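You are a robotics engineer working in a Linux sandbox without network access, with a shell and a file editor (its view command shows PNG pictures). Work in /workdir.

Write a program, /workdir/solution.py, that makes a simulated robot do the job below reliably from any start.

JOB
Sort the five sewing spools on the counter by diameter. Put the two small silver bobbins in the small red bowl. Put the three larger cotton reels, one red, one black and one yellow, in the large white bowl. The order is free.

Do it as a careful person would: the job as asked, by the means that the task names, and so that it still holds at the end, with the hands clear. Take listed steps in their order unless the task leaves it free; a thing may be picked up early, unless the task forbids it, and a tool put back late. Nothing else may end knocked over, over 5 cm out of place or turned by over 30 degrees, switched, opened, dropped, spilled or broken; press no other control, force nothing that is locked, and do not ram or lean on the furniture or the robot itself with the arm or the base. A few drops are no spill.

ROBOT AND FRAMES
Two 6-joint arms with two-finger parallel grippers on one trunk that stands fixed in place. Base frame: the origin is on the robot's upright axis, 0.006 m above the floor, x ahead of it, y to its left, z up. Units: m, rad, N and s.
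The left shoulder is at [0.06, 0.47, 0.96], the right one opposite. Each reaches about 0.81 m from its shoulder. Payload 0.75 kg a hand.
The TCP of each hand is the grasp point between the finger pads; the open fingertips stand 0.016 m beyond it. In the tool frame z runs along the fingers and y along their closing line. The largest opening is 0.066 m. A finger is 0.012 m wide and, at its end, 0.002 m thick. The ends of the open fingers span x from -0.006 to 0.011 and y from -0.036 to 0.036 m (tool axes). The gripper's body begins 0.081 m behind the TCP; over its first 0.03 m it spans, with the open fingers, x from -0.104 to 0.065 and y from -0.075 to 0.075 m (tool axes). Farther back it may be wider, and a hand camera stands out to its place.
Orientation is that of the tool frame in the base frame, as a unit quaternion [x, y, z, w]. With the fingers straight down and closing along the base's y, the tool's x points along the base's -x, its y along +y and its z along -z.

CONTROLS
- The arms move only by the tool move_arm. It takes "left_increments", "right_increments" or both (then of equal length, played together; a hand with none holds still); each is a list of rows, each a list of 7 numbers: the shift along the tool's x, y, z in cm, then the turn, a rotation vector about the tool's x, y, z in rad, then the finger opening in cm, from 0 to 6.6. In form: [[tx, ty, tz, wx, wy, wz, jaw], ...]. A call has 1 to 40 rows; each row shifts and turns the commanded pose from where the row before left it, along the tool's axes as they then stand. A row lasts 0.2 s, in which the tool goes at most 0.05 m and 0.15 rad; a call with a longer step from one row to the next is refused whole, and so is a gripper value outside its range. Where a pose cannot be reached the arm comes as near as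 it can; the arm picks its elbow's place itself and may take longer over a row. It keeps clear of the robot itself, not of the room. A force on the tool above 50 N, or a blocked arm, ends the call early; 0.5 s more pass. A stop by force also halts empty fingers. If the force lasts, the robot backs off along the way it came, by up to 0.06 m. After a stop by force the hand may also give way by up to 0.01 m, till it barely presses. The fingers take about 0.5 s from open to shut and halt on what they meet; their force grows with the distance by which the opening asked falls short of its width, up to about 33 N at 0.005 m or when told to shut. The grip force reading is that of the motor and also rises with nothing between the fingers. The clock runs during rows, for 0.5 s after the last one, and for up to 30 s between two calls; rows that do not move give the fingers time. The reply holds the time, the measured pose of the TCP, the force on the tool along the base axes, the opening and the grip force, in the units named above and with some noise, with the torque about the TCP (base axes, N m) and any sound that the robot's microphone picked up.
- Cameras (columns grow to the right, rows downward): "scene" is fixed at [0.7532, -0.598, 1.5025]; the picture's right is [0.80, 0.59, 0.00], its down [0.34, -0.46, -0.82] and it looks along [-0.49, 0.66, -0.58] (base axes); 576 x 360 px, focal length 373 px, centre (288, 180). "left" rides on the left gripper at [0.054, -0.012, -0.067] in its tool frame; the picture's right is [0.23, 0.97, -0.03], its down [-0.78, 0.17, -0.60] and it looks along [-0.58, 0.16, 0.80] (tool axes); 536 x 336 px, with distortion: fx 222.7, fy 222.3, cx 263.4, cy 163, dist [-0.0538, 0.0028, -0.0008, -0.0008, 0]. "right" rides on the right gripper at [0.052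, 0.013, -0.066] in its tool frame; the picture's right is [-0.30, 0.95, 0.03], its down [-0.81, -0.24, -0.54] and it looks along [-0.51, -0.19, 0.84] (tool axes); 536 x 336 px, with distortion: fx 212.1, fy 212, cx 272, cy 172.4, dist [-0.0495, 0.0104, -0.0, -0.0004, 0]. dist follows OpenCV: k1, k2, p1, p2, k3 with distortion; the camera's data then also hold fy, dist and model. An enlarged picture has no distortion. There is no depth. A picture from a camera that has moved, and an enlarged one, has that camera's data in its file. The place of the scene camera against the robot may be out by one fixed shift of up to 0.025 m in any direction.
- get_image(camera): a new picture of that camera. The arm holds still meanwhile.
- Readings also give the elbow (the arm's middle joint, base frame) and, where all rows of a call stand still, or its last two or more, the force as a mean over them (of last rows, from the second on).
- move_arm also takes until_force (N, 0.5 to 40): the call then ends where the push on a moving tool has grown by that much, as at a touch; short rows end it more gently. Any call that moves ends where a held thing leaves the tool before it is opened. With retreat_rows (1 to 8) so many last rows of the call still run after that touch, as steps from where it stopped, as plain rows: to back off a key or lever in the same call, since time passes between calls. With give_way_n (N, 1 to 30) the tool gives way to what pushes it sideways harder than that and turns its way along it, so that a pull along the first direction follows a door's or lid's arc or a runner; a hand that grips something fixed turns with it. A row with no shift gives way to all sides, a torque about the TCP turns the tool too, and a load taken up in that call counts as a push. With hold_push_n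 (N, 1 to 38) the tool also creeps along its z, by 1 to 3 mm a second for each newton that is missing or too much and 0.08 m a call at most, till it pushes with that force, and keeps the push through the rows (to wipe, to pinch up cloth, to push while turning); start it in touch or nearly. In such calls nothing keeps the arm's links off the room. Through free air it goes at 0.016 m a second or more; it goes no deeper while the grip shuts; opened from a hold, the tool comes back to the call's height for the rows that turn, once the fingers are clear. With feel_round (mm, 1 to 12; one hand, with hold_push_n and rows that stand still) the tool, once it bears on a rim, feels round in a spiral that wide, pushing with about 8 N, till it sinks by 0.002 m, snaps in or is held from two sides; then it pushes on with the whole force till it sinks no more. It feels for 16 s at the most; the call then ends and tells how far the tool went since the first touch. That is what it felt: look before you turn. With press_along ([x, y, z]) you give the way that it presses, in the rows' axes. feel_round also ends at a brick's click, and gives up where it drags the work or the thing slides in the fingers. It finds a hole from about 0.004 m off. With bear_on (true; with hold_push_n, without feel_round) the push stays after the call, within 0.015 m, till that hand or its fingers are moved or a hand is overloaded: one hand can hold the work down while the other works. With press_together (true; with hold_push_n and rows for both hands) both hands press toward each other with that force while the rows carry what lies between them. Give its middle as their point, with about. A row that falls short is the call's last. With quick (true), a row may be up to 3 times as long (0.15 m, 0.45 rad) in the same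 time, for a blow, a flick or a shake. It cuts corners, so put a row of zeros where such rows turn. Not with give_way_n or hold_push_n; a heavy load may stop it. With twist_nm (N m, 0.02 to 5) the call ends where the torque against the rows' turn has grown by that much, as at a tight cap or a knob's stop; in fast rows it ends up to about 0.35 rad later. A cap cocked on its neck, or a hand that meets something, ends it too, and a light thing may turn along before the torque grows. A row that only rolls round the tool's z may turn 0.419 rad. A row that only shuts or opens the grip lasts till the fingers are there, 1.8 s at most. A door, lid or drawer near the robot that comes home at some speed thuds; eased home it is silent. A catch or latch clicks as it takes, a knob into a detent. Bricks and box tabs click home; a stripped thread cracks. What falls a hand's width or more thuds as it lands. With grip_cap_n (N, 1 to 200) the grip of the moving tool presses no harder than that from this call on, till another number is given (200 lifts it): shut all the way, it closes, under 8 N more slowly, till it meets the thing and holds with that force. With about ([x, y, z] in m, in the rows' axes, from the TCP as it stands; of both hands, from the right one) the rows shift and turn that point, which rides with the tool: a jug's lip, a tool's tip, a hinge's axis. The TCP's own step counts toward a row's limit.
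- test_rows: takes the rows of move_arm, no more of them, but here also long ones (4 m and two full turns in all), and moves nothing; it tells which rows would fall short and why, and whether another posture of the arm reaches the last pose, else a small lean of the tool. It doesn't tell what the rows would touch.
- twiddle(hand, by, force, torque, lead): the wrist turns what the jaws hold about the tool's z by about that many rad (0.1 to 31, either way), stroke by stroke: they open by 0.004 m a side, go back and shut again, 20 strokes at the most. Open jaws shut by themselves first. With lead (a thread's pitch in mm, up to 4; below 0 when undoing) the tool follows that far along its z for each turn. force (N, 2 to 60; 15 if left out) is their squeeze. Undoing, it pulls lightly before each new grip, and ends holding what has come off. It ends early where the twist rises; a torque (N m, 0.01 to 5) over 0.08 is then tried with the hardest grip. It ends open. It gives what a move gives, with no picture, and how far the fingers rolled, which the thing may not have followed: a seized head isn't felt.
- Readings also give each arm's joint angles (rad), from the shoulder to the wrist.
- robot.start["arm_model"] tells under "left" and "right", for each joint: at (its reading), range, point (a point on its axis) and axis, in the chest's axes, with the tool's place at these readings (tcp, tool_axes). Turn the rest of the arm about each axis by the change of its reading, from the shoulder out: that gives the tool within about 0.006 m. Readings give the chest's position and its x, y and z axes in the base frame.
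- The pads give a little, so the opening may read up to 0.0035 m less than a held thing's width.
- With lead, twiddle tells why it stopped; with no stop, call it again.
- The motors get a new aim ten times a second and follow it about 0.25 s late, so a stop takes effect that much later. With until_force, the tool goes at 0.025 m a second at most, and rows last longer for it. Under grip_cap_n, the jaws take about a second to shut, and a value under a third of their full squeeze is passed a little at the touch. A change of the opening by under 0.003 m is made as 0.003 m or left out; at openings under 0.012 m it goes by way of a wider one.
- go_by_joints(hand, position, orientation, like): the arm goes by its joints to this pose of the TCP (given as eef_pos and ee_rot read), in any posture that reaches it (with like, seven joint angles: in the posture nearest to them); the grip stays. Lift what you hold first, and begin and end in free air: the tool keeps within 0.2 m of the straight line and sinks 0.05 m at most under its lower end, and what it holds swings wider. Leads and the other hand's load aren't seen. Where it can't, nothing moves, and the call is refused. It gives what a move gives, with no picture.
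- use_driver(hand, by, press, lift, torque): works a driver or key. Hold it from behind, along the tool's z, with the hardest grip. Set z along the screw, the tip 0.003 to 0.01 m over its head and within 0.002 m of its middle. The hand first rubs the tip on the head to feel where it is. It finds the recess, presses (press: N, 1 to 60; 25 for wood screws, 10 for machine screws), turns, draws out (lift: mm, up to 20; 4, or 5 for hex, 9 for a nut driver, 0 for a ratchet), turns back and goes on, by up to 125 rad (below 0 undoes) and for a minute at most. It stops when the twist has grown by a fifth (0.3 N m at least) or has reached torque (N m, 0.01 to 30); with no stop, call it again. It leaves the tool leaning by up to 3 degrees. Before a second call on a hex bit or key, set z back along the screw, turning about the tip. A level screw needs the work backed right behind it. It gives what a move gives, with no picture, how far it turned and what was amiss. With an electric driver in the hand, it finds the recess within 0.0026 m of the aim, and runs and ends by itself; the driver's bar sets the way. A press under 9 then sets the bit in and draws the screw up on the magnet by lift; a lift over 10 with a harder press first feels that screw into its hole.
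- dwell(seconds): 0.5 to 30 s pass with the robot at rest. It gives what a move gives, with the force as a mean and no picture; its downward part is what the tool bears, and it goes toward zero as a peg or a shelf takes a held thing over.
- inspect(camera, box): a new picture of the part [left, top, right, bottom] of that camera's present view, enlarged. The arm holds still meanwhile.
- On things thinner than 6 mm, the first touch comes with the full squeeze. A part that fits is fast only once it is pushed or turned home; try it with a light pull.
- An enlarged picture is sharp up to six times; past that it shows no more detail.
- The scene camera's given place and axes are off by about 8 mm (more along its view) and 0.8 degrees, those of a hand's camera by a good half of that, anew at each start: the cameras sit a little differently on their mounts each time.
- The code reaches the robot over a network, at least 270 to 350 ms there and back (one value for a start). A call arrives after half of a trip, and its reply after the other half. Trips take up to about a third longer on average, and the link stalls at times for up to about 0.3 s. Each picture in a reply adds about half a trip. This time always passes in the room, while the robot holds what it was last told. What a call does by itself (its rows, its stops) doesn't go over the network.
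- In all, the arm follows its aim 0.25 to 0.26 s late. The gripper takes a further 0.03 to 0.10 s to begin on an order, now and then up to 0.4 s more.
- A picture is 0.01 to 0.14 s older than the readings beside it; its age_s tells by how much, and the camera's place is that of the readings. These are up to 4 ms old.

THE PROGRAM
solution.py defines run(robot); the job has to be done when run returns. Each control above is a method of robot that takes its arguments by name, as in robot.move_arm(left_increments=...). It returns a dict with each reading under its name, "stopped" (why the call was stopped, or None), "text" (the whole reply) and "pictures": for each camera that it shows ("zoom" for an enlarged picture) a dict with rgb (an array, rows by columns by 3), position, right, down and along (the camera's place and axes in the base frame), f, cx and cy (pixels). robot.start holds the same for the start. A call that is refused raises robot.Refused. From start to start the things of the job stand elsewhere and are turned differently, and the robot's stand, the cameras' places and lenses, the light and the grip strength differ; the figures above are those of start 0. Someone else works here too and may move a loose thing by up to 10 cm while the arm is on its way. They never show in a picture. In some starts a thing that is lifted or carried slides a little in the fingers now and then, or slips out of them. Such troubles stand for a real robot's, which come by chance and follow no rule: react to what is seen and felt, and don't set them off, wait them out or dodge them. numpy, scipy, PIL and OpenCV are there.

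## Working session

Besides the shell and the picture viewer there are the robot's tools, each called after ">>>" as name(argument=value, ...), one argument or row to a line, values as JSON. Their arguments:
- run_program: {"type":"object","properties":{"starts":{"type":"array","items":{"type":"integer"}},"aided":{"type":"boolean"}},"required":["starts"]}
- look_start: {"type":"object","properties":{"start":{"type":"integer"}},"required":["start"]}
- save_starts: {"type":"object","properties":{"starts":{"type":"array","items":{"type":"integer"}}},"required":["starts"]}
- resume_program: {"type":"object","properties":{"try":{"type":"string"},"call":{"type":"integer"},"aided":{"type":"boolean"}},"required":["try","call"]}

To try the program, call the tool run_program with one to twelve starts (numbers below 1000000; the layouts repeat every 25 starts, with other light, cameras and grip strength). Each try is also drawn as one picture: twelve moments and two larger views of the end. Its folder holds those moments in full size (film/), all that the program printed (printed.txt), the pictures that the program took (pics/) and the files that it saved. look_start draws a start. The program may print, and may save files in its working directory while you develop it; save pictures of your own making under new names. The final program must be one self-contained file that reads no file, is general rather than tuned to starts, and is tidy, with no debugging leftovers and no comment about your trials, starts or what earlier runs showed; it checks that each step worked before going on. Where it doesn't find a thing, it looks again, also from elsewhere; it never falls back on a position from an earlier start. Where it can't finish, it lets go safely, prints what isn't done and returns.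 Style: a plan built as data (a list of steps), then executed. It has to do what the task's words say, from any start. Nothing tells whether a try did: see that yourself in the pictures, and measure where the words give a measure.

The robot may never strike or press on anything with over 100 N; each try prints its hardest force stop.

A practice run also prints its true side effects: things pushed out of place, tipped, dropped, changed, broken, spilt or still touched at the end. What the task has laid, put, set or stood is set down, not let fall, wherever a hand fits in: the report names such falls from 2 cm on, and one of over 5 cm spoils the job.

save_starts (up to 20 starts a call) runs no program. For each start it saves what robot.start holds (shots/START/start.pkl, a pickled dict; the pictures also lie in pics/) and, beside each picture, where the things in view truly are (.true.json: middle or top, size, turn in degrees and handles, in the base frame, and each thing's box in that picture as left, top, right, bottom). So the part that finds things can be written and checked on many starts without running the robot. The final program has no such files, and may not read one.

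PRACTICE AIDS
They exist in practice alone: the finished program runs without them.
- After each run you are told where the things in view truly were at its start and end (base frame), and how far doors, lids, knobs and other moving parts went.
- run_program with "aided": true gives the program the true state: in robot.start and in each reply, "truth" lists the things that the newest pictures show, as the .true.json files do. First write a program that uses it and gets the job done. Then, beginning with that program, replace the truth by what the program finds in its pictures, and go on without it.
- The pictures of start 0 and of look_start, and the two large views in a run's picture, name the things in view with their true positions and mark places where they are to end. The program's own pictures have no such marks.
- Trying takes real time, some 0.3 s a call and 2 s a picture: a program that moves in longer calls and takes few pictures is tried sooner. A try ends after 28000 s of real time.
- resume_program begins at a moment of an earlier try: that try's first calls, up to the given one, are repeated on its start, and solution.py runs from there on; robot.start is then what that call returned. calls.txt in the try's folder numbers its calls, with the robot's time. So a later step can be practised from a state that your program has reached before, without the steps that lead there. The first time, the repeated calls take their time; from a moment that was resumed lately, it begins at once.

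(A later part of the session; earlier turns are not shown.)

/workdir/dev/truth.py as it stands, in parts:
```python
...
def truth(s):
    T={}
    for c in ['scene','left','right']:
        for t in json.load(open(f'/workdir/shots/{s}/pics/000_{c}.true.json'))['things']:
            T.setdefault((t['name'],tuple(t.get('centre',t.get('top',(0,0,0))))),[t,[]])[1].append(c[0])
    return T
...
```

```bash
cd /workdir && cat dev/p4_hand.py && cat dev/common.py dev/data.py dev/collect.py solution.py
```

```text
# ---------------------------------------------------------------- hands

class Hand(Arm):
    """An arm with its camera and with what it holds."""

    def __init__(self, robot, side):
        super().__init__(robot, side)
        self.shift = np.zeros(3)
        self.sightings = []
        self.held = None  # a Thing in the tool frame
        self.held_width = 0.0
        self.parked = False
        self.first_view = View(robot.start["pictures"][side])
        self.mount = (self.axes.T @ (self.first_view.eye - self.position), self.axes.T @ self.first_view.axes)
        self.calibrate(self.first_view)

    def calibrate(self, view):
        if self.width > FULL_OPENING - 0.002:
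            shift, share = camera_shift(view, self.position, self.axes, self.width)
            if share > 0.85:
                self.shift = shift

    def mounted(self, view):
        """The view, with its camera where it truly is now."""
        position, axes = self.pose
        view.eye, view.axes = position + axes @ (self.mount[0] + self.shift), axes @ self.mount[1]
        return view

    def look(self, middle, around=None):
        """A picture of the counter about middle: the whole view, or enlarged to the points in around."""
        if around is None:
            view = View(self.robot.get_image(camera=self.side)["pictures"][self.side])
            self.calibrate(view)
        else:
            box = self.mounted(self.first_view).box_around(around)
            view = View(self.robot.inspect(camera=self.side, box=box)["pictures"]["zoom"])
        self.mounted(view)
        position, axes = self.pose
        for part in [finger_corners(self.width, side) for side in (1, -1)] + self.load(0.002):
            view.hide(position + part @ axes.T)
        return view.find_counter(middle)

    def load(self, margin=0.0):
        return [self.held.hull(margin)] if self.held else []

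    def learn(self, seen, known):
        """Fits the tool's skew to all sightings: things stand upright, at one level, and stay in their places.

        Puts seen right by it and gives the counter's level."""
        position, axes = self.pose
        local = replace(seen, centre=axes.T @ (seen.centre - position), axis=axes.T @ seen.axis)
        self.sightings = self.sightings[-11:] + [(known, position, self.axes, local, seen.upright, seen.half_height)]

        def misses(x):
            result, earlier = [x[:3] / 0.045], {}
            for thing, place, read, sighted, upright, half_height in self.sightings:
                true = read @ turned(x[:3])
                centre, slack = place + true @ sighted.centre, 2 if sighted.kind.inside else 1
                doubt = slack * (0.0015 + sighted.doubt[2])
                result.append([(centre[2] - half_height - x[3]) / doubt])
                if upright:
                    result.append((true @ sighted.axis)[:2] / (slack * (0.01 + 1.5 * sighted.doubt[3:5])))
                if thing in earlier:
                    result.append((centre - earlier[thing])[:2] / doubt)
                earlier[thing] = centre
            return np.concatenate(result)

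        x = np.r_[turn_of(self.skew), seen.centre[2] - seen.half_height]
        x = least_squares(misses, x, loss="cauchy", f_scale=2.5, x_scale=[0.02, 0.02, 0.02, 0.003]).x
        self.skew = turned(x[:3])
        seen.centre, seen.axis = position + self.pose[1] @ local.centre, self.pose[1] @ local.axis
        return x[3]

    def viewpoint(self, point, distance, swing=0.0):
        """The most upright pose that has this point in the open part of the picture, or None."""
        for tilt in np.radians(np.arange(0, 56, 5)):
            axes = self.tool_axes(point, tilt, swing)
            position = point - axes @ [-0.1 * distance - 0.012, 0, distance + 0.08 * tilt]
            if self.posture(position, axes, 0.1) is not None:
                return position, axes
        return None

    def raised(self, position, axes, height):
        """The pose above this one at that height, drawn in toward the shoulder if it is out of reach."""
        inward = -rot_z(self.bearing(position))[:, 0]
        for pull, tilt in product(np.arange(0, 0.12, 0.005), (0, 0.1, 0.2)):
            place = np.r_[position[:2], height] + pull * inward
            leaning = turned(tilt * np.cross(UP, inward)) @ axes
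            if self.posture(place, leaning, 0.04) is not None:
                return place, leaning
        raise Trouble(f"the {self.side} arm cannot rise there")


def gripper_points(width):
    """Points on the underside of the fingers and of the gripper's body, in the tool frame."""
    points = []
    for side in (1, -1):
        tip, knuckle, root = finger_corners(width, side).reshape(3, 4, 3)
        for corners in [*np.linspace(tip, knuckle, 9), root]:
            points += [*corners, *(corners + corners[[1, 3, 0, 2]]) / 2]
    points += product((-0.03, 0, 0.03), np.linspace(-0.075, 0.075, 11), [-0.079])
    points += product((-0.03, 0, 0.03), (-0.1, -0.085, 0.085, 0.1), [-0.105])
    points += product((-0.1, -0.08, -0.055, 0.045, 0.062), (-0.02, 0, 0.02), [-0.079])
    return np.array(points + [(0.054, y, -0.064) for y in (-0.014, 0.014)])


# ---------------------------------------------------------------- room to move

class Terrain:
    """Height maps over the counter: of the job's things by their shapes, of all else by the pictures."""
    CELL, COARSE, CELLS = 0.002, 4, 560
    MARGINS = ((0.0, 12.0), (0.004, 3.0), (0.008, 1.0), (0.014, 0.3))  # (room kept, cost of lacking it)

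    def __init__(self, middle, things, views, without):
        self.level = middle[2]
        self.origin = middle[:2] - self.CELL * self.CELLS / 2
        steps = np.arange(self.CELLS) * self.CELL
        cells = np.stack(np.meshgrid(steps, steps, indexing="ij"), -1) + self.origin
        heights, taken = np.zeros((2, self.CELLS, self.CELLS), np.float32)
        for thing in things:
            shape = self.shape_of(thing, cells)
            taken = np.maximum(taken, shape)
            heights = heights if thing is without else np.maximum(heights, shape)
        self.known = [cv2.dilate(heights, brush(margin / self.CELL)) for margin, _ in self.MARGINS]
        taken = cv2.dilate(taken, brush(0.018 / self.CELL))[::self.COARSE, ::self.COARSE] > 0
        self.cells = cells[::self.COARSE, ::self.COARSE]
        self.bare, self.counter, self.clutter = self.carve(views, taken)

    def shape_of(self, thing, cells):
        if thing.kind.inside:
            distance = apart(cells, thing.centre)
            inside = np.interp(distance, *np.transpose(thing.kind.inside))
            return (inside * (distance < thing.kind.radius)).astype(np.float32)
        hull = thing.hull()
        corners = np.round((hull[:, 1::-1] - self.origin[::-1]) / self.CELL).astype(np.int32)
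        return cv2.fillConvexPoly(np.zeros(cells.shape[:2], np.float32), cv2.convexHull(corners),
                                  hull[:, 2].max() - self.level)

    def carve(self, views, taken):
        """A point is free if some picture shows bare counter behind it."""
        levels = np.arange(0, 0.11, 0.015)
        free = np.zeros((len(levels), *taken.shape), bool)
        for view, (i, height) in product(views, enumerate(levels)):
            points = np.dstack([self.cells, np.full(taken.shape, self.level + height)])
            free[i] |= view.sample(view.bare, view.project(points)) > 0.5
        counter = np.zeros(taken.shape, np.uint8)
        if free[0].any():
            cv2.fillConvexPoly(counter, cv2.convexHull(cv2.findNonZero(free[0].astype(np.uint8))), 1)
        feet = cv2.morphologyEx(counter * ~(free[0] | taken), cv2.MORPH_OPEN, brush(2))
        tops = ((levels[:, None, None] + 0.008) * ~free).max(0) * cv2.dilate(feet, brush(4)) * ~taken
        return free[0], counter, tops.astype(np.float32)

    def under(self, heights, points):
        """The map's heights at these points."""
        index = np.round((points[..., :2] - self.origin) / (self.CELL * self.CELLS / len(heights)))
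        index = np.clip(index, 0, len(heights) - 1).astype(int)
        return heights[index[..., 0], index[..., 1]]

    def depth(self, heights, points):
        """How far each point lies under the map; far above it where nothing stands."""
        under = self.under(heights, points)
        return np.where(under > 0, under + self.level - points[..., 2], -1.0)

    def cost(self, points):
        """How badly these points crowd what stands on the counter."""
        cost = sum(weight * np.sqrt(ramp(self.depth(heights, points).max() + margin / 2, 0, 0.025))
                   for heights, (margin, weight) in zip(self.known, self.MARGINS))
        return cost + 3 * np.sqrt(ramp(np.maximum(self.depth(self.clutter, points), 0).sum(), 0, 0.5))

    def lift_over(self, points):
        """How far these points must rise to pass over everything."""
        clutter = cv2.dilate(self.clutter, brush(1))
        return max(self.depth(self.known[-1], points).max(), self.depth(clutter, points).max(),
                   self.level - points[..., 2].min())

    def clear_spots(self):
        """Places on the counter, with how far they are from anything else and from its edges."""
        step = self.CELL * self.COARSE
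        clear = self.bare & (self.known[0][::self.COARSE, ::self.COARSE] == 0)
        room, inland = (ndimage.distance_transform_edt(mask) * step for mask in (clear, self.counter))
        return self.cells[clear], room[clear], inland[clear]


@dataclass
class Move:
    """A tool pose at the work, with the opening that the fingers have there."""
    position: np.ndarray
    axes: np.ndarray
    opening: float
    cost: float


def tilt_of(axes):
    return np.arccos(np.clip(-axes[2, 2], -1, 1))


def least_tilt(hand, point):
    """The least lean with which the hand reaches a point; large if it does not."""
    return next((tilt for tilt in np.radians(np.arange(0, 70, 2.5))
                 if hand.posture(point, hand.tool_axes(point, tilt), 0.1) is not None), np.pi)


def grasp_position(spool, axes, base):
    """Where the TCP goes to take a spool that rests at this height."""
    tilt = tilt_of(axes)
    if spool.kind is REEL and spool.upright:
        touch, tip = 0.036, 0.024 + 0.004 * np.sin(tilt)
    else:
        touch, tip = max(spool.half_height, 0.009), (0.002 if spool.upright else 0.004) + 0.005 * np.sin(tilt)
    back = min((touch - tip) / np.cos(tilt), 0.014)
    return np.r_[spool.centre[:2], base + touch] - axes @ [PAD_X, 0, TIP_Z - back]


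def plan_grasp(hand, spool, terrain, wanted_tilt, shunned=()):
    """The cheapest way for this hand to take the spool, or None; shunned are tool axes that did not work."""
    if spool.upright:
        swings = [(swing, 2 * spool.kind.radius) for swing in np.radians(np.arange(-100, 101, 10))]
    else:
        along = np.arctan2(spool.axis[1], spool.axis[0]) - hand.bearing(spool.centre)
        swings = [((along + i * np.pi / 2 + np.pi) % (2 * np.pi) - np.pi,
                   spool.kind.height if i % 2 else 2 * spool.kind.radius) for i in range(4)]
    steepest = 66 if spool.kind is REEL and spool.upright else 51
    moves = []
    for (swing, width), (play, squeeze_cost) in product(swings, ((0.024, 0), (0.014, 0.5))):
        opening = min(width + play, FULL_OPENING)
        points = gripper_points(opening)
        for tilt in np.radians(np.arange(0, steepest, 5)):
            axes = hand.tool_axes(spool.centre, tilt, swing)
            position = grasp_position(spool, axes, spool.centre[2] - spool.half_height)
            if abs(swing) < 2.2 and hand.posture(position, axes, 0.05) is not None:
                placed = position + points @ axes.T
                cost = (terrain.cost(placed) + squeeze_cost + 0.3 * swing ** 2 + 2 * tilt ** 2
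                        + 4 * max(wanted_tilt - tilt, 0) + (width > 0.04)
                        + 1.5 * (hand.posture(position + 0.03 * UP, axes, 0.12) is None)
                        + 10 * ramp(placed[points[:, 2] < -0.05, 2].min() - terrain.level, 0.008, -0.002))
                cost += sum(1.5 for other in shunned if np.linalg.norm(turn_of(other @ axes.T)) < 0.3)
                moves.append(Move(position, axes, opening, cost))
    return min(moves, key=lambda move: move.cost, default=None)


def plan_release(hand, spots, terrain, grasp_tilt):
    """The cheapest way to set the held spool down at one of the spots, (place, cost), or None."""
    opening = min(hand.held_width + 0.010, FULL_OPENING)
    points, hull, moves = gripper_points(opening), hand.held.hull(), []
    lean_cost = 25 if hand.held.kind is REEL else 4
    for (spot, spot_cost), swing, lean in product(spots, np.radians(np.arange(-90, 91, 15)),
                                                  np.radians([0, -8, 8, -16, 16, -26, 26, -40, 40])):
        tilt = grasp_tilt + lean
        axes = hand.tool_axes(spot, tilt, swing)
        position = np.r_[spot[:2], terrain.level] - axes @ hand.held.centre
        load = position + hull @ axes.T
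        ground = np.maximum(terrain.under(terrain.known[0], load), terrain.under(terrain.known[1], load) - 0.003)
        position[2] += (ground + terrain.level - load[:, 2]).max() + 0.001
        if tilt > -0.1 and hand.posture(position, axes, 0.08) is not None:
            drop = (position + hull @ axes.T)[:, 2].min() - terrain.level
            cost = (terrain.cost(position + points @ axes.T) + spot_cost + 0.3 * swing ** 2 + tilt ** 2
                    + lean_cost * lean ** 2 + 8000 * drop ** 2)
            moves.append(Move(position, axes, opening, cost))
    return min(moves, key=lambda move: move.cost, default=None)
import sys,time; sys.path.insert(0,'/workdir/dev')
from data import *; from sheet import sheet
exec(''.join(open(f).read() for f in sorted(glob.glob('/workdir/dev/p[1-9]_*.py'))))
KIND={'bobbin':BOBBIN,'cotton reel':REEL,'dip bowl':RED_BOWL,'cereal bowl':WHITE_BOWL}
def draw(im,v,t,col=(0,255,0)):
    P,T,S=outline_of(t.kind,t.centre,t.axis,v.eye)
    for p in v.project(P)[S]: cv2.circle(im,tuple(np.round(p).astype(int)),1,col,-1)
    cv2.putText(im,f'{t.kind.name[0]}{t.colour[:1]}{t.score:.2f}',tuple(v.project(P).max(0).astype(int)),0,0.4,col)
import pickle,glob,cv2,numpy as np
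np.set_printoptions(precision=1,suppress=True,linewidth=200)
def dec(p): return dict(p,rgb=cv2.imdecode(p['rgb'],1)[...,::-1].copy())
def runs(pat='00[67]_*'):
    for f in sorted(glob.glob(f'/workdir/runs/{pat}/log.pkl')):
        st,log=pickle.load(open(f,'rb'))
        for l in log: l['pic']=dec(l['pic'])
        yield f.split('/')[-2],st,log
import pickle,sys
exec(open('/workdir/dev/p1_arm.py').read()+open('/workdir/dev/p2_view.py').read())
def enc(p):
    p=dict(p); p['rgb']=cv2.imencode('.jpg',p['rgb'][...,::-1],[cv2.IMWRITE_JPEG_QUALITY,98,cv2.IMWRITE_JPEG_SAMPLING_FACTOR,cv2.IMWRITE_JPEG_SAMPLING_FACTOR_444])[1]; return p
def run(robot):
    log=[]; T=[t for t in robot.start['truth'] if t['name'] in('bobbin','cotton reel','dip bowl','cereal bowl')]
    arms={h:Arm(robot,h) for h in('left','right')}; errs=[]
    mount={h:(a.axes.T@(View(robot.start['pictures'][h]).eye-a.position),a.axes.T@View(robot.start['pictures'][h]).axes) for h,a in arms.items()}
    def shot(cam,tag,box=None,tgt=None):
        r=robot.get_image(camera=cam) if box is None else robot.inspect(camera=cam,box=box); a=arms.get(cam)
        log.append(dict(tag=tag,cam=cam,pic=enc(list(r['pictures'].values())[0]),truth=r['truth'],tgt=tgt,**(dict(p=a.position,R=a.axes,w=a.width,q=a.joints) if a else {})))
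        return View(list(r['pictures'].values())[0])
    def park(a):
        p=a.shoulder+rot_z(a.sign*0.6)@[0.24,0,0.2]; a.jaw=0.066; a.follow(a.sweep(a.joints,a.inverse(p,a.tool_axes(p,0)),0.04))
    for a in arms.values(): park(a)
    sc=shot('scene','scene'); C=np.array([t['centre'] for t in T]); px=sc.project(C); lo,hi=px.min(0)-30,px.max(0)+30
    zoom=np.linalg.norm(C.mean(0)-sc.eye)/sc.focal[0]/0.0008; sz=sc.size/zoom
    n=np.maximum(1,np.ceil((hi-lo-sz*0.15)/(sz*0.85))).astype(int)
    for x in np.linspace(lo[0],hi[0]-sz[0],n[0]):
        for y in np.linspace(lo[1],hi[1]-sz[1],n[1]):
            o=np.clip([x,y],0,sc.size-sz); shot('scene','tile',[int(v) for v in(*o,*(o+sz))])
    cube=np.array(list(product((-1,1),repeat=3)))
    for h,a in arms.items():
        first=True
        for t in T:
            c=np.array(t['centre']); c[2]=t['foot_top_z'][1]
            if (c[1]>0)!=(h=='left'): continue
            def pose(p):
                for tl in np.radians(np.arange(0,70,5)):
                    if a.inverse(p,a.tool_axes(p,tl),0.1) is not None: return p,a.tool_axes(p,tl)
            out=rot_z(a.bearing(c))[:,0]; hi=c-0.04*out; hi[2]=t['foot_top_z'][0]+0.15; a.jaw=0.066
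            a.follow(a.sweep(a.joints,a.inverse(*pose(hi)),0.04)); errs.append(a.position-hi)
            v=shot(h,'high',tgt=t); rad=t['size'][0]/2+0.025
            shot(h,'highzoom',v.box_around(c+cube*[rad,rad,0.02]),tgt=t)
            if first:
                box=v.box_around(a.position+(cube*[0.015,0.05,0.02])@a.axes.T); shot(h,'fingers',box); a.grip(0.03); shot(h,'fingers',box); first=False
            if 'bowl' in t['name']: continue
            lo=c+[0,0,0.045]; a.jaw=0.05
            a.follow(a.sweep(a.joints,a.inverse(*pose(lo)),0.02)); errs.append(a.position-lo)
            v.eye=a.position+a.axes@mount[h][0]; v.axes=a.axes@mount[h][1]
            shot(h,'lowzoom',v.box_around(np.array(t['centre'])+cube*[0.03,0.03,0.025]),tgt=t)
            a.follow(a.sweep(a.joints,a.inverse(*pose(hi)),0.04))
        park(a)
    print((np.array(errs)*1000).round(1).T)
    pickle.dump((dict(robot.start,pictures={k:enc(p) for k,p in robot.start['pictures'].items()}),log),open('log.pkl','wb'))
import numpy as np; np.set_printoptions(linewidth=200,suppress=True)
exec(open('/workdir/dev/collect.py').read())
```

```bash
cd /workdir && cat dev/t_all.py dev/sheet.py dev/mont.py dev/truth.py; python3 dev/truth.py 0 25 | cut -c1-330; ls runs view
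```

```text
exec(open('/workdir/dev/common.py').read())
shift=pickle.load(open('dev/camshift.pkl','rb'))
from multiprocessing import Pool
def mk(n,l,mid):
    v=View(l['pic'])
    if l['cam']!='scene':
        v.eye=v.eye+l['R']@shift[n,l['cam']]; [v.hide(l['p']+finger_corners(l['w'],sd)@l['R'].T) for sd in(1,-1)]
    return v.find_counter(mid)
def do(a):
    n,st,log=a; R=[]; FP=[]; M=np.mean([t['centre'] for t in st['truth'] if 'bowl' in t['name']],0)
    for i,l in enumerate(log):
        if l['tag']=='fingers': continue
        T=[t for t in l['truth'] if t['name'] in KIND]
        if not T: continue
        mid=M.copy() if l['tgt'] is None else np.array(l['tgt']['centre']); mid[2]=T[0]['foot_top_z'][0]; v=mk(n,l,mid)
        ext=0.42 if l['tgt'] is None else 0.17 if l['tag']=='high' else 0.12
        A=find_spools(v,mid,ext,least=0.3) if l['tag']!='scene' else []
        if l['tag'] in('scene','high'): A+=find(v,RED_BOWL,mid,ext,least=.3)+find(v,WHITE_BOWL,mid,ext,least=.3)
        for name,k in KIND.items():
            if (l['tag']=='scene' and not k.inside) or (k.inside and l['tag'] not in('scene','high')): continue
            F=[f for f in A if f.kind is k]; used=[]
            for t in T:
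                c=np.array(t['centre'])
                if t['name']!=name: continue
                ok=[f for f in F if apart(f.centre,c)<0.06 and apart(f.centre,c)<=min(apart(f.centre,u['centre']) for u in T if u['name']==name)+0.02]; used+=ok[:1] if k is BOBBIN else ok
                if apart(c,mid)<ext-0.03 and (v.sees(c+CUBE*[k.radius+.005,k.radius+.005,k.height/2]).all() or k.inside):
                    R.append((n,i,l['tag'],name,c,ok[0] if ok else None,l['tgt'] is not None and apart(l['tgt']['centre'],c)<0.001))
            FP+=[(n,i,l['tag'],name,f) for f in F if f not in used and f.score>0.3]
    return R,FP
if __name__=='__main__':
    RR=list(runs())
    with Pool(2) as p: out=p.map(do,RR)
    R=sum([o[0] for o in out],[]); FP=sum([o[1] for o in out],[])
    for tag in('scene','tile','high','highzoom','lowzoom'):
        for name in KIND:
            S=sorted(round(100*r[5].score) if r[5] else 0 for r in R if r[2]==tag and r[3]==name and (r[6] or tag in('scene','tile')))
            if S: print(tag,name,len(S),S[:7],'med',np.median(S),'FP',sorted([round(100*f[4].score) for f in FP if f[2]==tag and f[3]==name])[::-1][:6])
    I=[]
    for n,st,log in RR[:12:2]:
        M=np.mean([t['centre'] for t in st['truth'] if 'bowl' in t['name']],0); M[2]=.91
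        for l in (log[0],[l for l in log if l['tag']=='high'][3]):
            mid=M if l['tgt'] is None else np.r_[l['tgt']['centre'][:2],.91]; v=mk(n,l,mid); im=l['pic']['rgb'].copy(); im[...,2]=im[...,2]*(1-.6*v.bare); I.append(cv2.resize(im,(400,250),interpolation=cv2.INTER_AREA))
    sheet(I,4,'view/a.png')
import pickle,sys,numpy as np,cv2
from PIL import Image
def sheet(ims,cols,out):
    h=max(i.shape[0] for i in ims);w=max(i.shape[1] for i in ims)
    rows=(len(ims)+cols-1)//cols
    S=np.zeros((rows*h,cols*w,3),np.uint8)
    for k,i in enumerate(ims):
        S[k//cols*h:k//cols*h+i.shape[0],k%cols*w:k%cols*w+i.shape[1]]=i
    Image.fromarray(S).save(out)
if __name__=='__main__':
    cam=sys.argv[1];a,b=int(sys.argv[2]),int(sys.argv[3])
    ims=[]
    for s in range(a,b):
        im=pickle.load(open(f'shots/{s}/start.pkl','rb'))['pictures'][cam]['rgb'].copy()
        cv2.putText(im,str(s),(5,20),0,0.7,(255,0,255),2);ims.append(im)
    sheet(ims,3,f'view/sheet_{cam}_{a}.png')
import sys,numpy as np,cv2,os
from PIL import Image
sys.path.insert(0,'/workdir/dev')
from sheet import sheet
out,cols=sys.argv[1],int(sys.argv[2])
sc=float(os.environ.get('SC',1))
ims=[]
for f in sys.argv[3:]:
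    im=np.array(Image.open(f).convert('RGB'))
    if sc!=1: im=cv2.resize(im,None,fx=sc,fy=sc,interpolation=cv2.INTER_AREA)
    cv2.putText(im,os.path.basename(f)[:-4],(3,14),0,0.5,(255,0,255),1);ims.append(im)
sheet(ims,cols,out)
import json,pickle
def truth(s):
    T={}
    for c in ['scene','left','right']:
        for t in json.load(open(f'/workdir/shots/{s}/pics/000_{c}.true.json'))['things']:
            T.setdefault((t['name'],tuple(t.get('centre',t.get('top',(0,0,0))))),[t,[]])[1].append(c[0])
    return T
if __name__=='__main__':
  import sys
  for s in range(int(sys.argv[1]),int(sys.argv[2])):
    T=truth(s); d=pickle.load(open(f'shots/{s}/start.pkl','rb'))
    print(s,d['left_eef_pos'],d['right_eef_pos'],d['pictures']['scene']['position'],d['pictures']['scene']['f'])
    print('   ',' | '.join(f"{k[0]} {k[1][0]:.3f},{k[1][1]:.3f}"+(f" t{T[k][0].get('tilt')}" if T[k][0].get('tilt') else '')+('' if 's' in T[k][1] else ' noS') for k in sorted(T)), [T[k][0]['foot_top_z'] for k in T if k[0]=='dip bowl'])
0 [0.2615, 0.1271, 1.1492] [0.2815, -0.0741, 1.1484] [ 0.7532 -0.598   1.5025] 372.7
    bobbin 0.449,0.059 | bobbin 0.512,-0.065 | cereal bowl 0.417,0.256 | cotton reel 0.518,0.229 | cotton reel 0.533,0.172 | cotton reel 0.622,0.008 | dip bowl 0.472,-0.277 | milk jug 0.603,0.256 [[0.904, 0.945]]
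1 [0.2724, 0.1008, 1.1603] [0.2608, -0.1274, 1.161] [0.5114 0.519  1.7606] 391.7
    bobbin 0.424,0.052 | bobbin 0.551,-0.069 | cereal bowl 0.415,0.289 | cotton reel 0.502,0.016 | cotton reel 0.550,-0.026 | cotton reel 0.573,0.118 | dip bowl 0.521,-0.240 | milk jug 0.627,0.223 [[0.915, 0.956]]
2 [0.2715, 0.102, 1.1595] [0.2613, -0.649, 1.1541] [ 0.4267 -0.784   1.789 ] 494.5
    batter jug 0.602,-0.575 | bobbin 0.467,0.096 | bobbin 0.472,-0.137 | cereal bowl 0.398,0.271 | coffee mill crank 0.606,-0.879 | coffee mill drawer 0.599,-0.822 | cotton reel 0.339,-0.038 | cotton reel 0.446,-0.033 | cotton reel 0.530,0.033 | dip bowl 0.347,-0.136 | fruit board 0.618,-0.038 | hand coffee mill 0.609,-0.823 | m
3 [0.2672, 0.1146, 1.1505] [0.311, -0.17, 1.1502] [ 0.5079 -0.6496  1.6505] 325.2
    bobbin 0.430,-0.150 | bobbin 0.559,0.071 | cereal bowl 0.497,0.299 | cotton reel 0.422,-0.001 | cotton reel 0.514,-0.156 | cotton reel 0.630,0.108 | dip bowl 0.481,-0.338 | egg 0.579,-0.381 t2 | egg 0.613,-0.422 t3 | egg 0.621,-0.347 | fruit board 0.650,-0.096 | orange half 0.641,-0.135 | orange half 0.660,-0.057 | small wat
4 [0.301, 0.4702, 1.1925] [0.3092, -0.283, 1.195] [ 0.7163 -0.5352  1.8106] 384.9
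    bobbin 0.443,-0.234 | bobbin 0.458,-0.120 | cereal bowl 0.548,0.035 | cotton reel 0.533,-0.117 | cotton reel 0.603,-0.219 | cotton reel 0.680,-0.158 | dip bowl 0.485,-0.401 [[0.92, 0.961]]
5 [0.2792, 0.08, 1.1594] [0.3045, -0.1813, 1.1591] [ 0.5605 -0.5614  1.6437] 357.5
    bobbin 0.490,0.095 | bobbin 0.546,-0.151 | cereal bowl 0.517,0.214 | cotton reel 0.592,0.078 | cotton reel 0.641,-0.152 | cotton reel 0.684,-0.083 | dip bowl 0.587,-0.241 [[0.914, 0.955]]
6 [0.2991, 0.1912, 1.151] [0.2743, -0.0954, 1.1496] [ 0.284  -0.4863  1.6788] 361.4
    bobbin 0.331,0.063 | bobbin 0.366,0.013 | cereal bowl 0.399,0.333 | cotton reel 0.380,-0.050 | cotton reel 0.427,0.072 | cotton reel 0.575,0.161 | dip bowl 0.381,-0.185 | milk jug 0.665,0.237 | orange half 0.646,0.084 | single origin pod 0.578,0.430 | small water jug 0.589,-0.107 [[0.905, 0.946]]
7 [0.3, 0.4704, 1.1574] [0.3006, -0.1889, 1.1467] [0.1981 0.5441 1.8278] 441.5
    bobbin 0.323,-0.096 | bobbin 0.495,0.027 | cereal bowl 0.463,0.157 | cotton reel 0.473,-0.158 | cotton reel 0.517,-0.086 | cotton reel 0.537,-0.024 | decaf pod 0.628,0.364 | dip bowl 0.408,-0.345 | egg 0.555,-0.477 t2 | intense pod 0.631,0.410 | mild pod 0.633,0.456 | mild pod 0.679,0.453 | orange half 0.654,-0.075 | pod tra
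8 [0.3061, 0.2863, 1.1638] [0.3003, -0.4701, 1.1575] [ 0.1526 -0.5098  1.846 ] 417.8
    batter jug 0.665,-0.475 | bobbin 0.302,0.187 | bobbin 0.350,0.104 | cereal bowl 0.411,0.399 | cotton reel 0.359,0.019 | cotton reel 0.371,0.064 | cotton reel 0.395,0.215 | dip bowl 0.458,-0.209 | egg 0.562,-0.294 t2 | egg 0.590,-0.248 | egg 0.607,-0.322 t3 | egg 0.653,-0.349 t2 | fruit board 0.611,0.118 | milk jug 0.628,0.34
9 [0.2904, 0.2031, 1.1746] [0.2792, -0.0797, 1.1456] [ 0.4921 -0.5479  1.4818] 371.9
    bobbin 0.424,0.015 | bobbin 0.526,0.107 | cereal bowl 0.462,0.373 | cotton reel 0.566,-0.066 | cotton reel 0.574,0.040 | cotton reel 0.610,0.088 | dip bowl 0.464,-0.119 | milk jug 0.639,0.264 [[0.901, 0.942]]
10 [0.3001, 0.4701, 1.1637] [0.3082, -0.4161, 1.1668] [-0.0122 -0.8442  1.8803] 423.7
    bobbin 0.287,-0.733 | bobbin 0.488,-0.464 | cereal bowl 0.582,-0.324 | cotton reel 0.373,-0.682 | cotton reel 0.383,-0.550 | cotton reel 0.458,-0.667 | dip bowl 0.208,-0.641 | fruit board 0.554,-0.662 | milk jug 0.635,-0.489 | orange half 0.553,-0.702 | orange half 0.556,-0.622 [[0.92, 0.961]]
11 [0.2946, 0.2974, 1.1607] [0.3002, -0.4699, 1.158] [ 0.2733 -0.6577  1.7351] 481.5
    batter jug 0.681,-0.430 | bobbin 0.342,0.083 | bobbin 0.354,0.218 | cereal bowl 0.432,0.463 | cotton reel 0.371,0.167 | cotton reel 0.536,0.159 | cotton reel 0.574,0.269 | dip bowl 0.397,-0.073 | milk jug 0.651,0.395 | single origin pod 0.581,0.530 [[0.914, 0.955]]
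12 [0.2716, 0.2286, 1.1588] [0.3004, -0.4704, 1.1575] [ 0.7126 -0.5753  1.7098] 470.2
    bobbin 0.392,0.144 | bobbin 0.519,0.150 | cereal bowl 0.354,0.407 | cotton reel 0.395,0.273 | cotton reel 0.468,0.089 | cotton reel 0.512,0.081 | dip bowl 0.519,-0.015 | milk jug 0.599,0.437 [[0.913, 0.954]]
13 [0.2714, 0.1032, 1.1577] [0.2695, -0.1082, 1.1577] [ 0.6407 -0.2675  1.6936] 367.9
    bobbin 0.300,0.033 | bobbin 0.472,-0.068 | cereal bowl 0.355,0.198 | cotton reel 0.422,-0.004 | cotton reel 0.448,0.042 | cotton reel 0.529,0.040 | dip bowl 0.392,-0.166 | milk jug 0.538,0.199 | orange half 0.639,-0.054 | orange half 0.656,0.024 [[0.913, 0.954]]
14 [0.2662, 0.1159, 1.1559] [0.2784, -0.0845, 1.1557] [0.3132 0.5794 1.7539] 354.0
    bobbin 0.467,0.088 | bobbin 0.532,-0.148 | cereal bowl 0.410,0.319 | cotton reel 0.377,0.096 | cotton reel 0.523,-0.074 | cotton reel 0.553,0.119 | dip bowl 0.357,-0.175 | fruit board 0.632,-0.036 | milk jug 0.581,0.227 | orange half 0.628,-0.076 | orange half 0.635,0.003 | small water jug 0.601,-0.211 [[0.911, 0.952]]
15 [0.2724, 0.1004, 1.1455] [0.2353, -0.6749, 1.1386] [ 0.7227 -1.147   1.8898] 494.5
    bobbin 0.405,-0.009 | bobbin 0.597,-0.179 | cereal bowl 0.468,0.198 | cotton reel 0.457,0.008 | cotton reel 0.474,-0.114 | cotton reel 0.587,-0.025 | dip bowl 0.548,-0.289 [[0.9, 0.941]]
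16 [0.2792, 0.2195, 1.1638] [0.3, -0.4705, 1.1574] [ 0.6107 -0.691   1.6376] 434.4
    batter jug 0.653,-0.463 | bobbin 0.347,0.116 | bobbin 0.471,0.212 | cereal bowl 0.420,0.385 | cotton reel 0.487,0.038 | cotton reel 0.548,0.049 | cotton reel 0.560,0.108 | dip bowl 0.429,-0.145 | egg 0.570,-0.195 t2 | egg 0.607,-0.233 t3 | milk jug 0.644,0.314 [[0.918, 0.959]]
17 [0.3025, 0.185, 1.1539] [0.3002, -0.47, 1.1574] [ 0.5694 -0.6022  1.7638] 381.8
    batter jug 0.601,-0.544 | bobbin 0.466,0.067 | bobbin 0.492,-0.033 | cereal bowl 0.438,0.260 | cotton reel 0.427,0.089 | cotton reel 0.532,0.117 | cotton reel 0.661,0.157 | dip bowl 0.451,-0.237 | egg 0.615,-0.378 t2 | egg 0.620,-0.325 t3 | egg 0.625,-0.272 t2 | egg tray 0.647,-0.328 | milk jug 0.668,0.270 [[0.908, 0.949]]
18 [0.2797, 0.2183, 1.1642] [0.2783, -0.0825, 1.1621] [ 0.7694 -0.4916  2.0525] 494.5
    bobbin 0.387,-0.046 | bobbin 0.576,0.207 | cereal bowl 0.430,0.300 | cotton reel 0.573,0.250 | cotton reel 0.584,0.030 | cotton reel 0.603,0.156 | dip bowl 0.533,-0.160 [[0.918, 0.959]]
19 [0.283, 0.2142, 1.1481] [0.3, -0.4701, 1.1569] [ 0.155  -0.843   2.0058] 494.5
    batter jug 0.607,-0.506 | bobbin 0.332,0.178 | bobbin 0.436,0.094 | cereal bowl 0.434,0.366 | cotton reel 0.379,0.157 | cotton reel 0.536,0.050 | cotton reel 0.544,0.148 | dip bowl 0.471,-0.137 | egg 0.577,-0.354 t2 | egg 0.580,-0.300 t3 | egg 0.583,-0.247 t2 | egg 0.634,-0.304 | egg tray 0.607,-0.303 | milk jug 0.576,0.288 
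20 [0.3055, 0.179, 1.1476] [0.3003, -0.4705, 1.1578] [ 0.4607 -0.5707  1.7881] 488.3
    batter jug 0.580,-0.524 | bobbin 0.390,0.033 | bobbin 0.439,0.107 | cereal bowl 0.378,0.289 | cotton reel 0.435,0.042 | cotton reel 0.539,0.070 | cotton reel 0.595,0.200 | dip bowl 0.453,-0.093 | egg 0.541,-0.364 | egg 0.588,-0.340 | egg tray 0.529,-0.340 | milk jug 0.644,0.326 | orange half 0.671,0.056 [[0.902, 0.943]]
21 [0.2618, 0.3263, 1.167] [0.3001, -0.4699, 1.1577] [-0.4516  0.2967  1.5487] 494.5
    batter jug 0.670,-0.404 | bobbin 0.279,0.171 | bobbin 0.297,0.123 | cereal bowl 0.334,0.384 | cotton reel 0.404,0.262 | cotton reel 0.435,0.105 | cotton reel 0.455,0.213 | decaf pod 0.504,0.617 | dip bowl 0.360,-0.059 | egg 0.603,-0.208 t2 | fruit board 0.571,0.159 | milk jug 0.565,0.347 | orange half 0.558,0.121 | orange ha
22 [0.2657, 0.1177, 1.1486] [0.2626, -0.1241, 1.1475] [ 0.5069 -0.6414  1.5888] 333.5
    bobbin 0.460,-0.191 | bobbin 0.569,0.105 | cereal bowl 0.450,0.352 | cotton reel 0.338,0.040 | cotton reel 0.552,-0.049 | cotton reel 0.572,-0.009 | dip bowl 0.410,-0.303 | egg 0.526,-0.382 t2 | egg 0.566,-0.345 | milk jug 0.616,0.208 | small water jug 0.597,-0.251 [[0.903, 0.944]]
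23 [0.3001, 0.4699, 1.1586] [0.2937, -0.1976, 1.1548] [ 0.6291 -0.4193  1.7949] 361.2
    bobbin 0.464,-0.091 | bobbin 0.486,-0.173 | cereal bowl 0.478,0.135 | cotton reel 0.478,-0.039 | cotton reel 0.551,-0.054 | cotton reel 0.559,-0.188 | dip bowl 0.491,-0.279 | fridge door 0.451,0.848 | intense pod 0.648,0.323 | mild pod 0.614,0.354 | mild pod 0.646,0.388 | orange half 0.669,-0.199 [[0.909, 0.95]]
24 [0.3055, 0.1809, 1.1615] [0.3002, -0.4701, 1.1573] [ 0.5326 -0.7404  1.6225] 411.0
    bobbin 0.428,0.188 | bobbin 0.459,-0.049 | cereal bowl 0.518,0.377 | cotton reel 0.464,0.069 | cotton reel 0.559,-0.037 | cotton reel 0.611,0.041 | dip bowl 0.551,-0.207 | egg 0.654,-0.296 t2 | egg 0.662,-0.349 t3 | egg 0.669,-0.402 t2 | orange half 0.687,0.134 [[0.915, 0.956]]
runs:
003_start0
004_start0
005_start4
005_start5
005_start9
006_start1
006_start21
007_start0
007_start10
007_start12
007_start14
007_start2
007_start3
007_start39
007_start5
007_start7
007_start8

view:
a.png
b.png
sheet_left_0.png
sheet_right_0.png
sheet_scene_0.png
sheet_scene_9.png
```

View /workdir/start0/pics/000_scene.png

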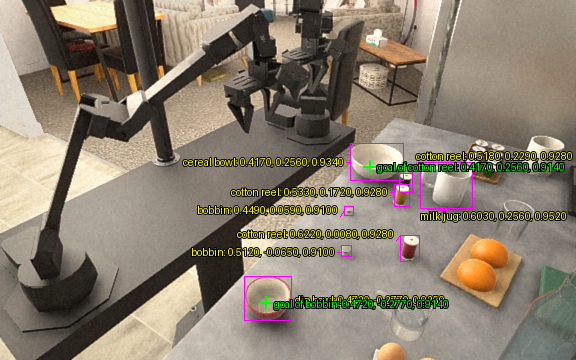

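```bash
cd /workdir && cat > /tmp/tall.py <<'E'
import sys; sys.path.insert(0,'dev')
from truth import truth
import numpy as np
J=('bobbin','cotton reel','dip bowl','cereal bowl'); R={}
for s in range(25):
    T=[v[0] for v in truth(s).values()]
    for t in T:
        if t['name'] in J or 'centre' not in t: continue
        d=min(np.hypot(*(np.array(t['centre'][:2])-u['centre'][:2])) for u in T if u['name'] in J)
        R.setdefault(t['name'],[]).append((round(d,3),s,t['size'],round(t['foot_top_z'][1]-t['foot_top_z'][0],3)))
for k,v in R.items(): print(k,sorted(v)[:2])
print([v[0] for v in truth(0).values()][:3])
E
python3 /tmp/tall.py; ls runs/007_start0 runs/007_start0/film | head -40; head -5 runs/007_start0/calls.txt
```

```text
runs/007_start0:
calls.txt
film
film.png
log.pkl
pics
printed.txt
solution.py

runs/007_start0/film:
00_0s.png
01_5s.png
02_6s.png
03_11s.png
04_16s.png
05_21s.png
06_34s.png
07_41s.png
08_49s.png
09_54s.png
10_60s.png
11_62s.png
1 2.5 s move_arm
2 5.3 s move_arm
3 5.6 s get_image
4 6.0 s inspect
5 6.5 s inspectTraceback (most recent call last):
  File "/tmp/tall.py", line 10, in <module>
    R.setdefault(t['name'],[]).append((round(d,3),s,t['size'],round(t['foot_top_z'][1]-t['foot_top_z'][0],3)))
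                                                    ~^^^^^^^^
KeyError: 'size'
```

```bash
cd /workdir && sed -i "s/or 'centre' not in t/or 'size' not in t or 'centre' not in t/" /tmp/tall.py && python3 /tmp/tall.py
```

```text
milk jug [(np.float64(0.089), 0, [0.116, 0.074, 0.095], 0.096), (np.float64(0.112), 14, [0.116, 0.074, 0.095], 0.095)]
batter jug [(np.float64(0.337), 8, [0.13, 0.088, 0.1], 0.1), (np.float64(0.342), 17, [0.13, 0.088, 0.1], 0.101)]
orange half [(np.float64(0.101), 10, [0.072, 0.072, 0.034], 0.034), (np.float64(0.105), 6, [0.072, 0.072, 0.034], 0.034)]
hand coffee mill [(np.float64(0.7), 2, [0.12, 0.12, 0.132], 0.132)]
fruit board [(np.float64(0.096), 10, [0.17, 0.11, 0.008], 0.008), (np.float64(0.113), 2, [0.17, 0.11, 0.008], 0.008)]
egg [(np.float64(0.107), 3, [0.043, 0.043, 0.057], 0.059), (np.float64(0.134), 8, [0.043, 0.043, 0.057], 0.059)]
small water jug [(np.float64(0.093), 14, [0.1, 0.058, 0.07], 0.07), (np.float64(0.143), 7, [0.1, 0.058, 0.07], 0.071)]
single origin pod [(np.float64(0.163), 11, [0.039, 0.039, 0.028], 0.028), (np.float64(0.204), 6, [0.039, 0.039, 0.028], 0.028)]
mild pod [(np.float64(0.258), 23, [0.039, 0.039, 0.028], 0.028), (np.float64(0.304), 23, [0.039, 0.039, 0.028], 0.028)]
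intense pod [(np.float64(0.253), 23, [0.039, 0.039, 0.028], 0.028), (np.float64(0.304), 7, [0.039, 0.039, 0.028], 0.028)]
decaf pod [(np.float64(0.265), 7, [0.039, 0.039, 0.028], 0.028), (np.float64(0.288), 21, [0.039, 0.039, 0.028], 0.028)]
pod tray [(np.float64(0.297), 7, [0.2, 0.105, 0.012], 0.012)]
egg tray [(np.float64(0.215), 19, [0.16, 0.108, 0.016], 0.016), (np.float64(0.216), 17, [0.16, 0.108, 0.016], 0.016)]
[{'name': 'bobbin', 'centre': [0.512, -0.065, 0.91], 'size': [0.021, 0.021, 0.012], 'yaw': 82.0, 'tilt': 0, 'foot_top_z': [0.904, 0.916], 'box': [341, 245, 351, 256]}, {'name': 'dip bowl', 'centre': [0.472, -0.277, 0.925], 'size': [0.084, 0.082, 0.041], 'yaw': 173.0, 'tilt': 0, 'foot_top_z': [0.904, 0.945], 'box': [244, 276, 291, 320]}, {'name': 'bobbin', 'centre': [0.449, 0.059, 0.91], 'size': [0.021, 0.021, 0.012], 'yaw': -62.0, 'tilt': 0, 'foot_top_z': [0.904, 0.916], 'box': [344, 206, 353, 215]}]
```

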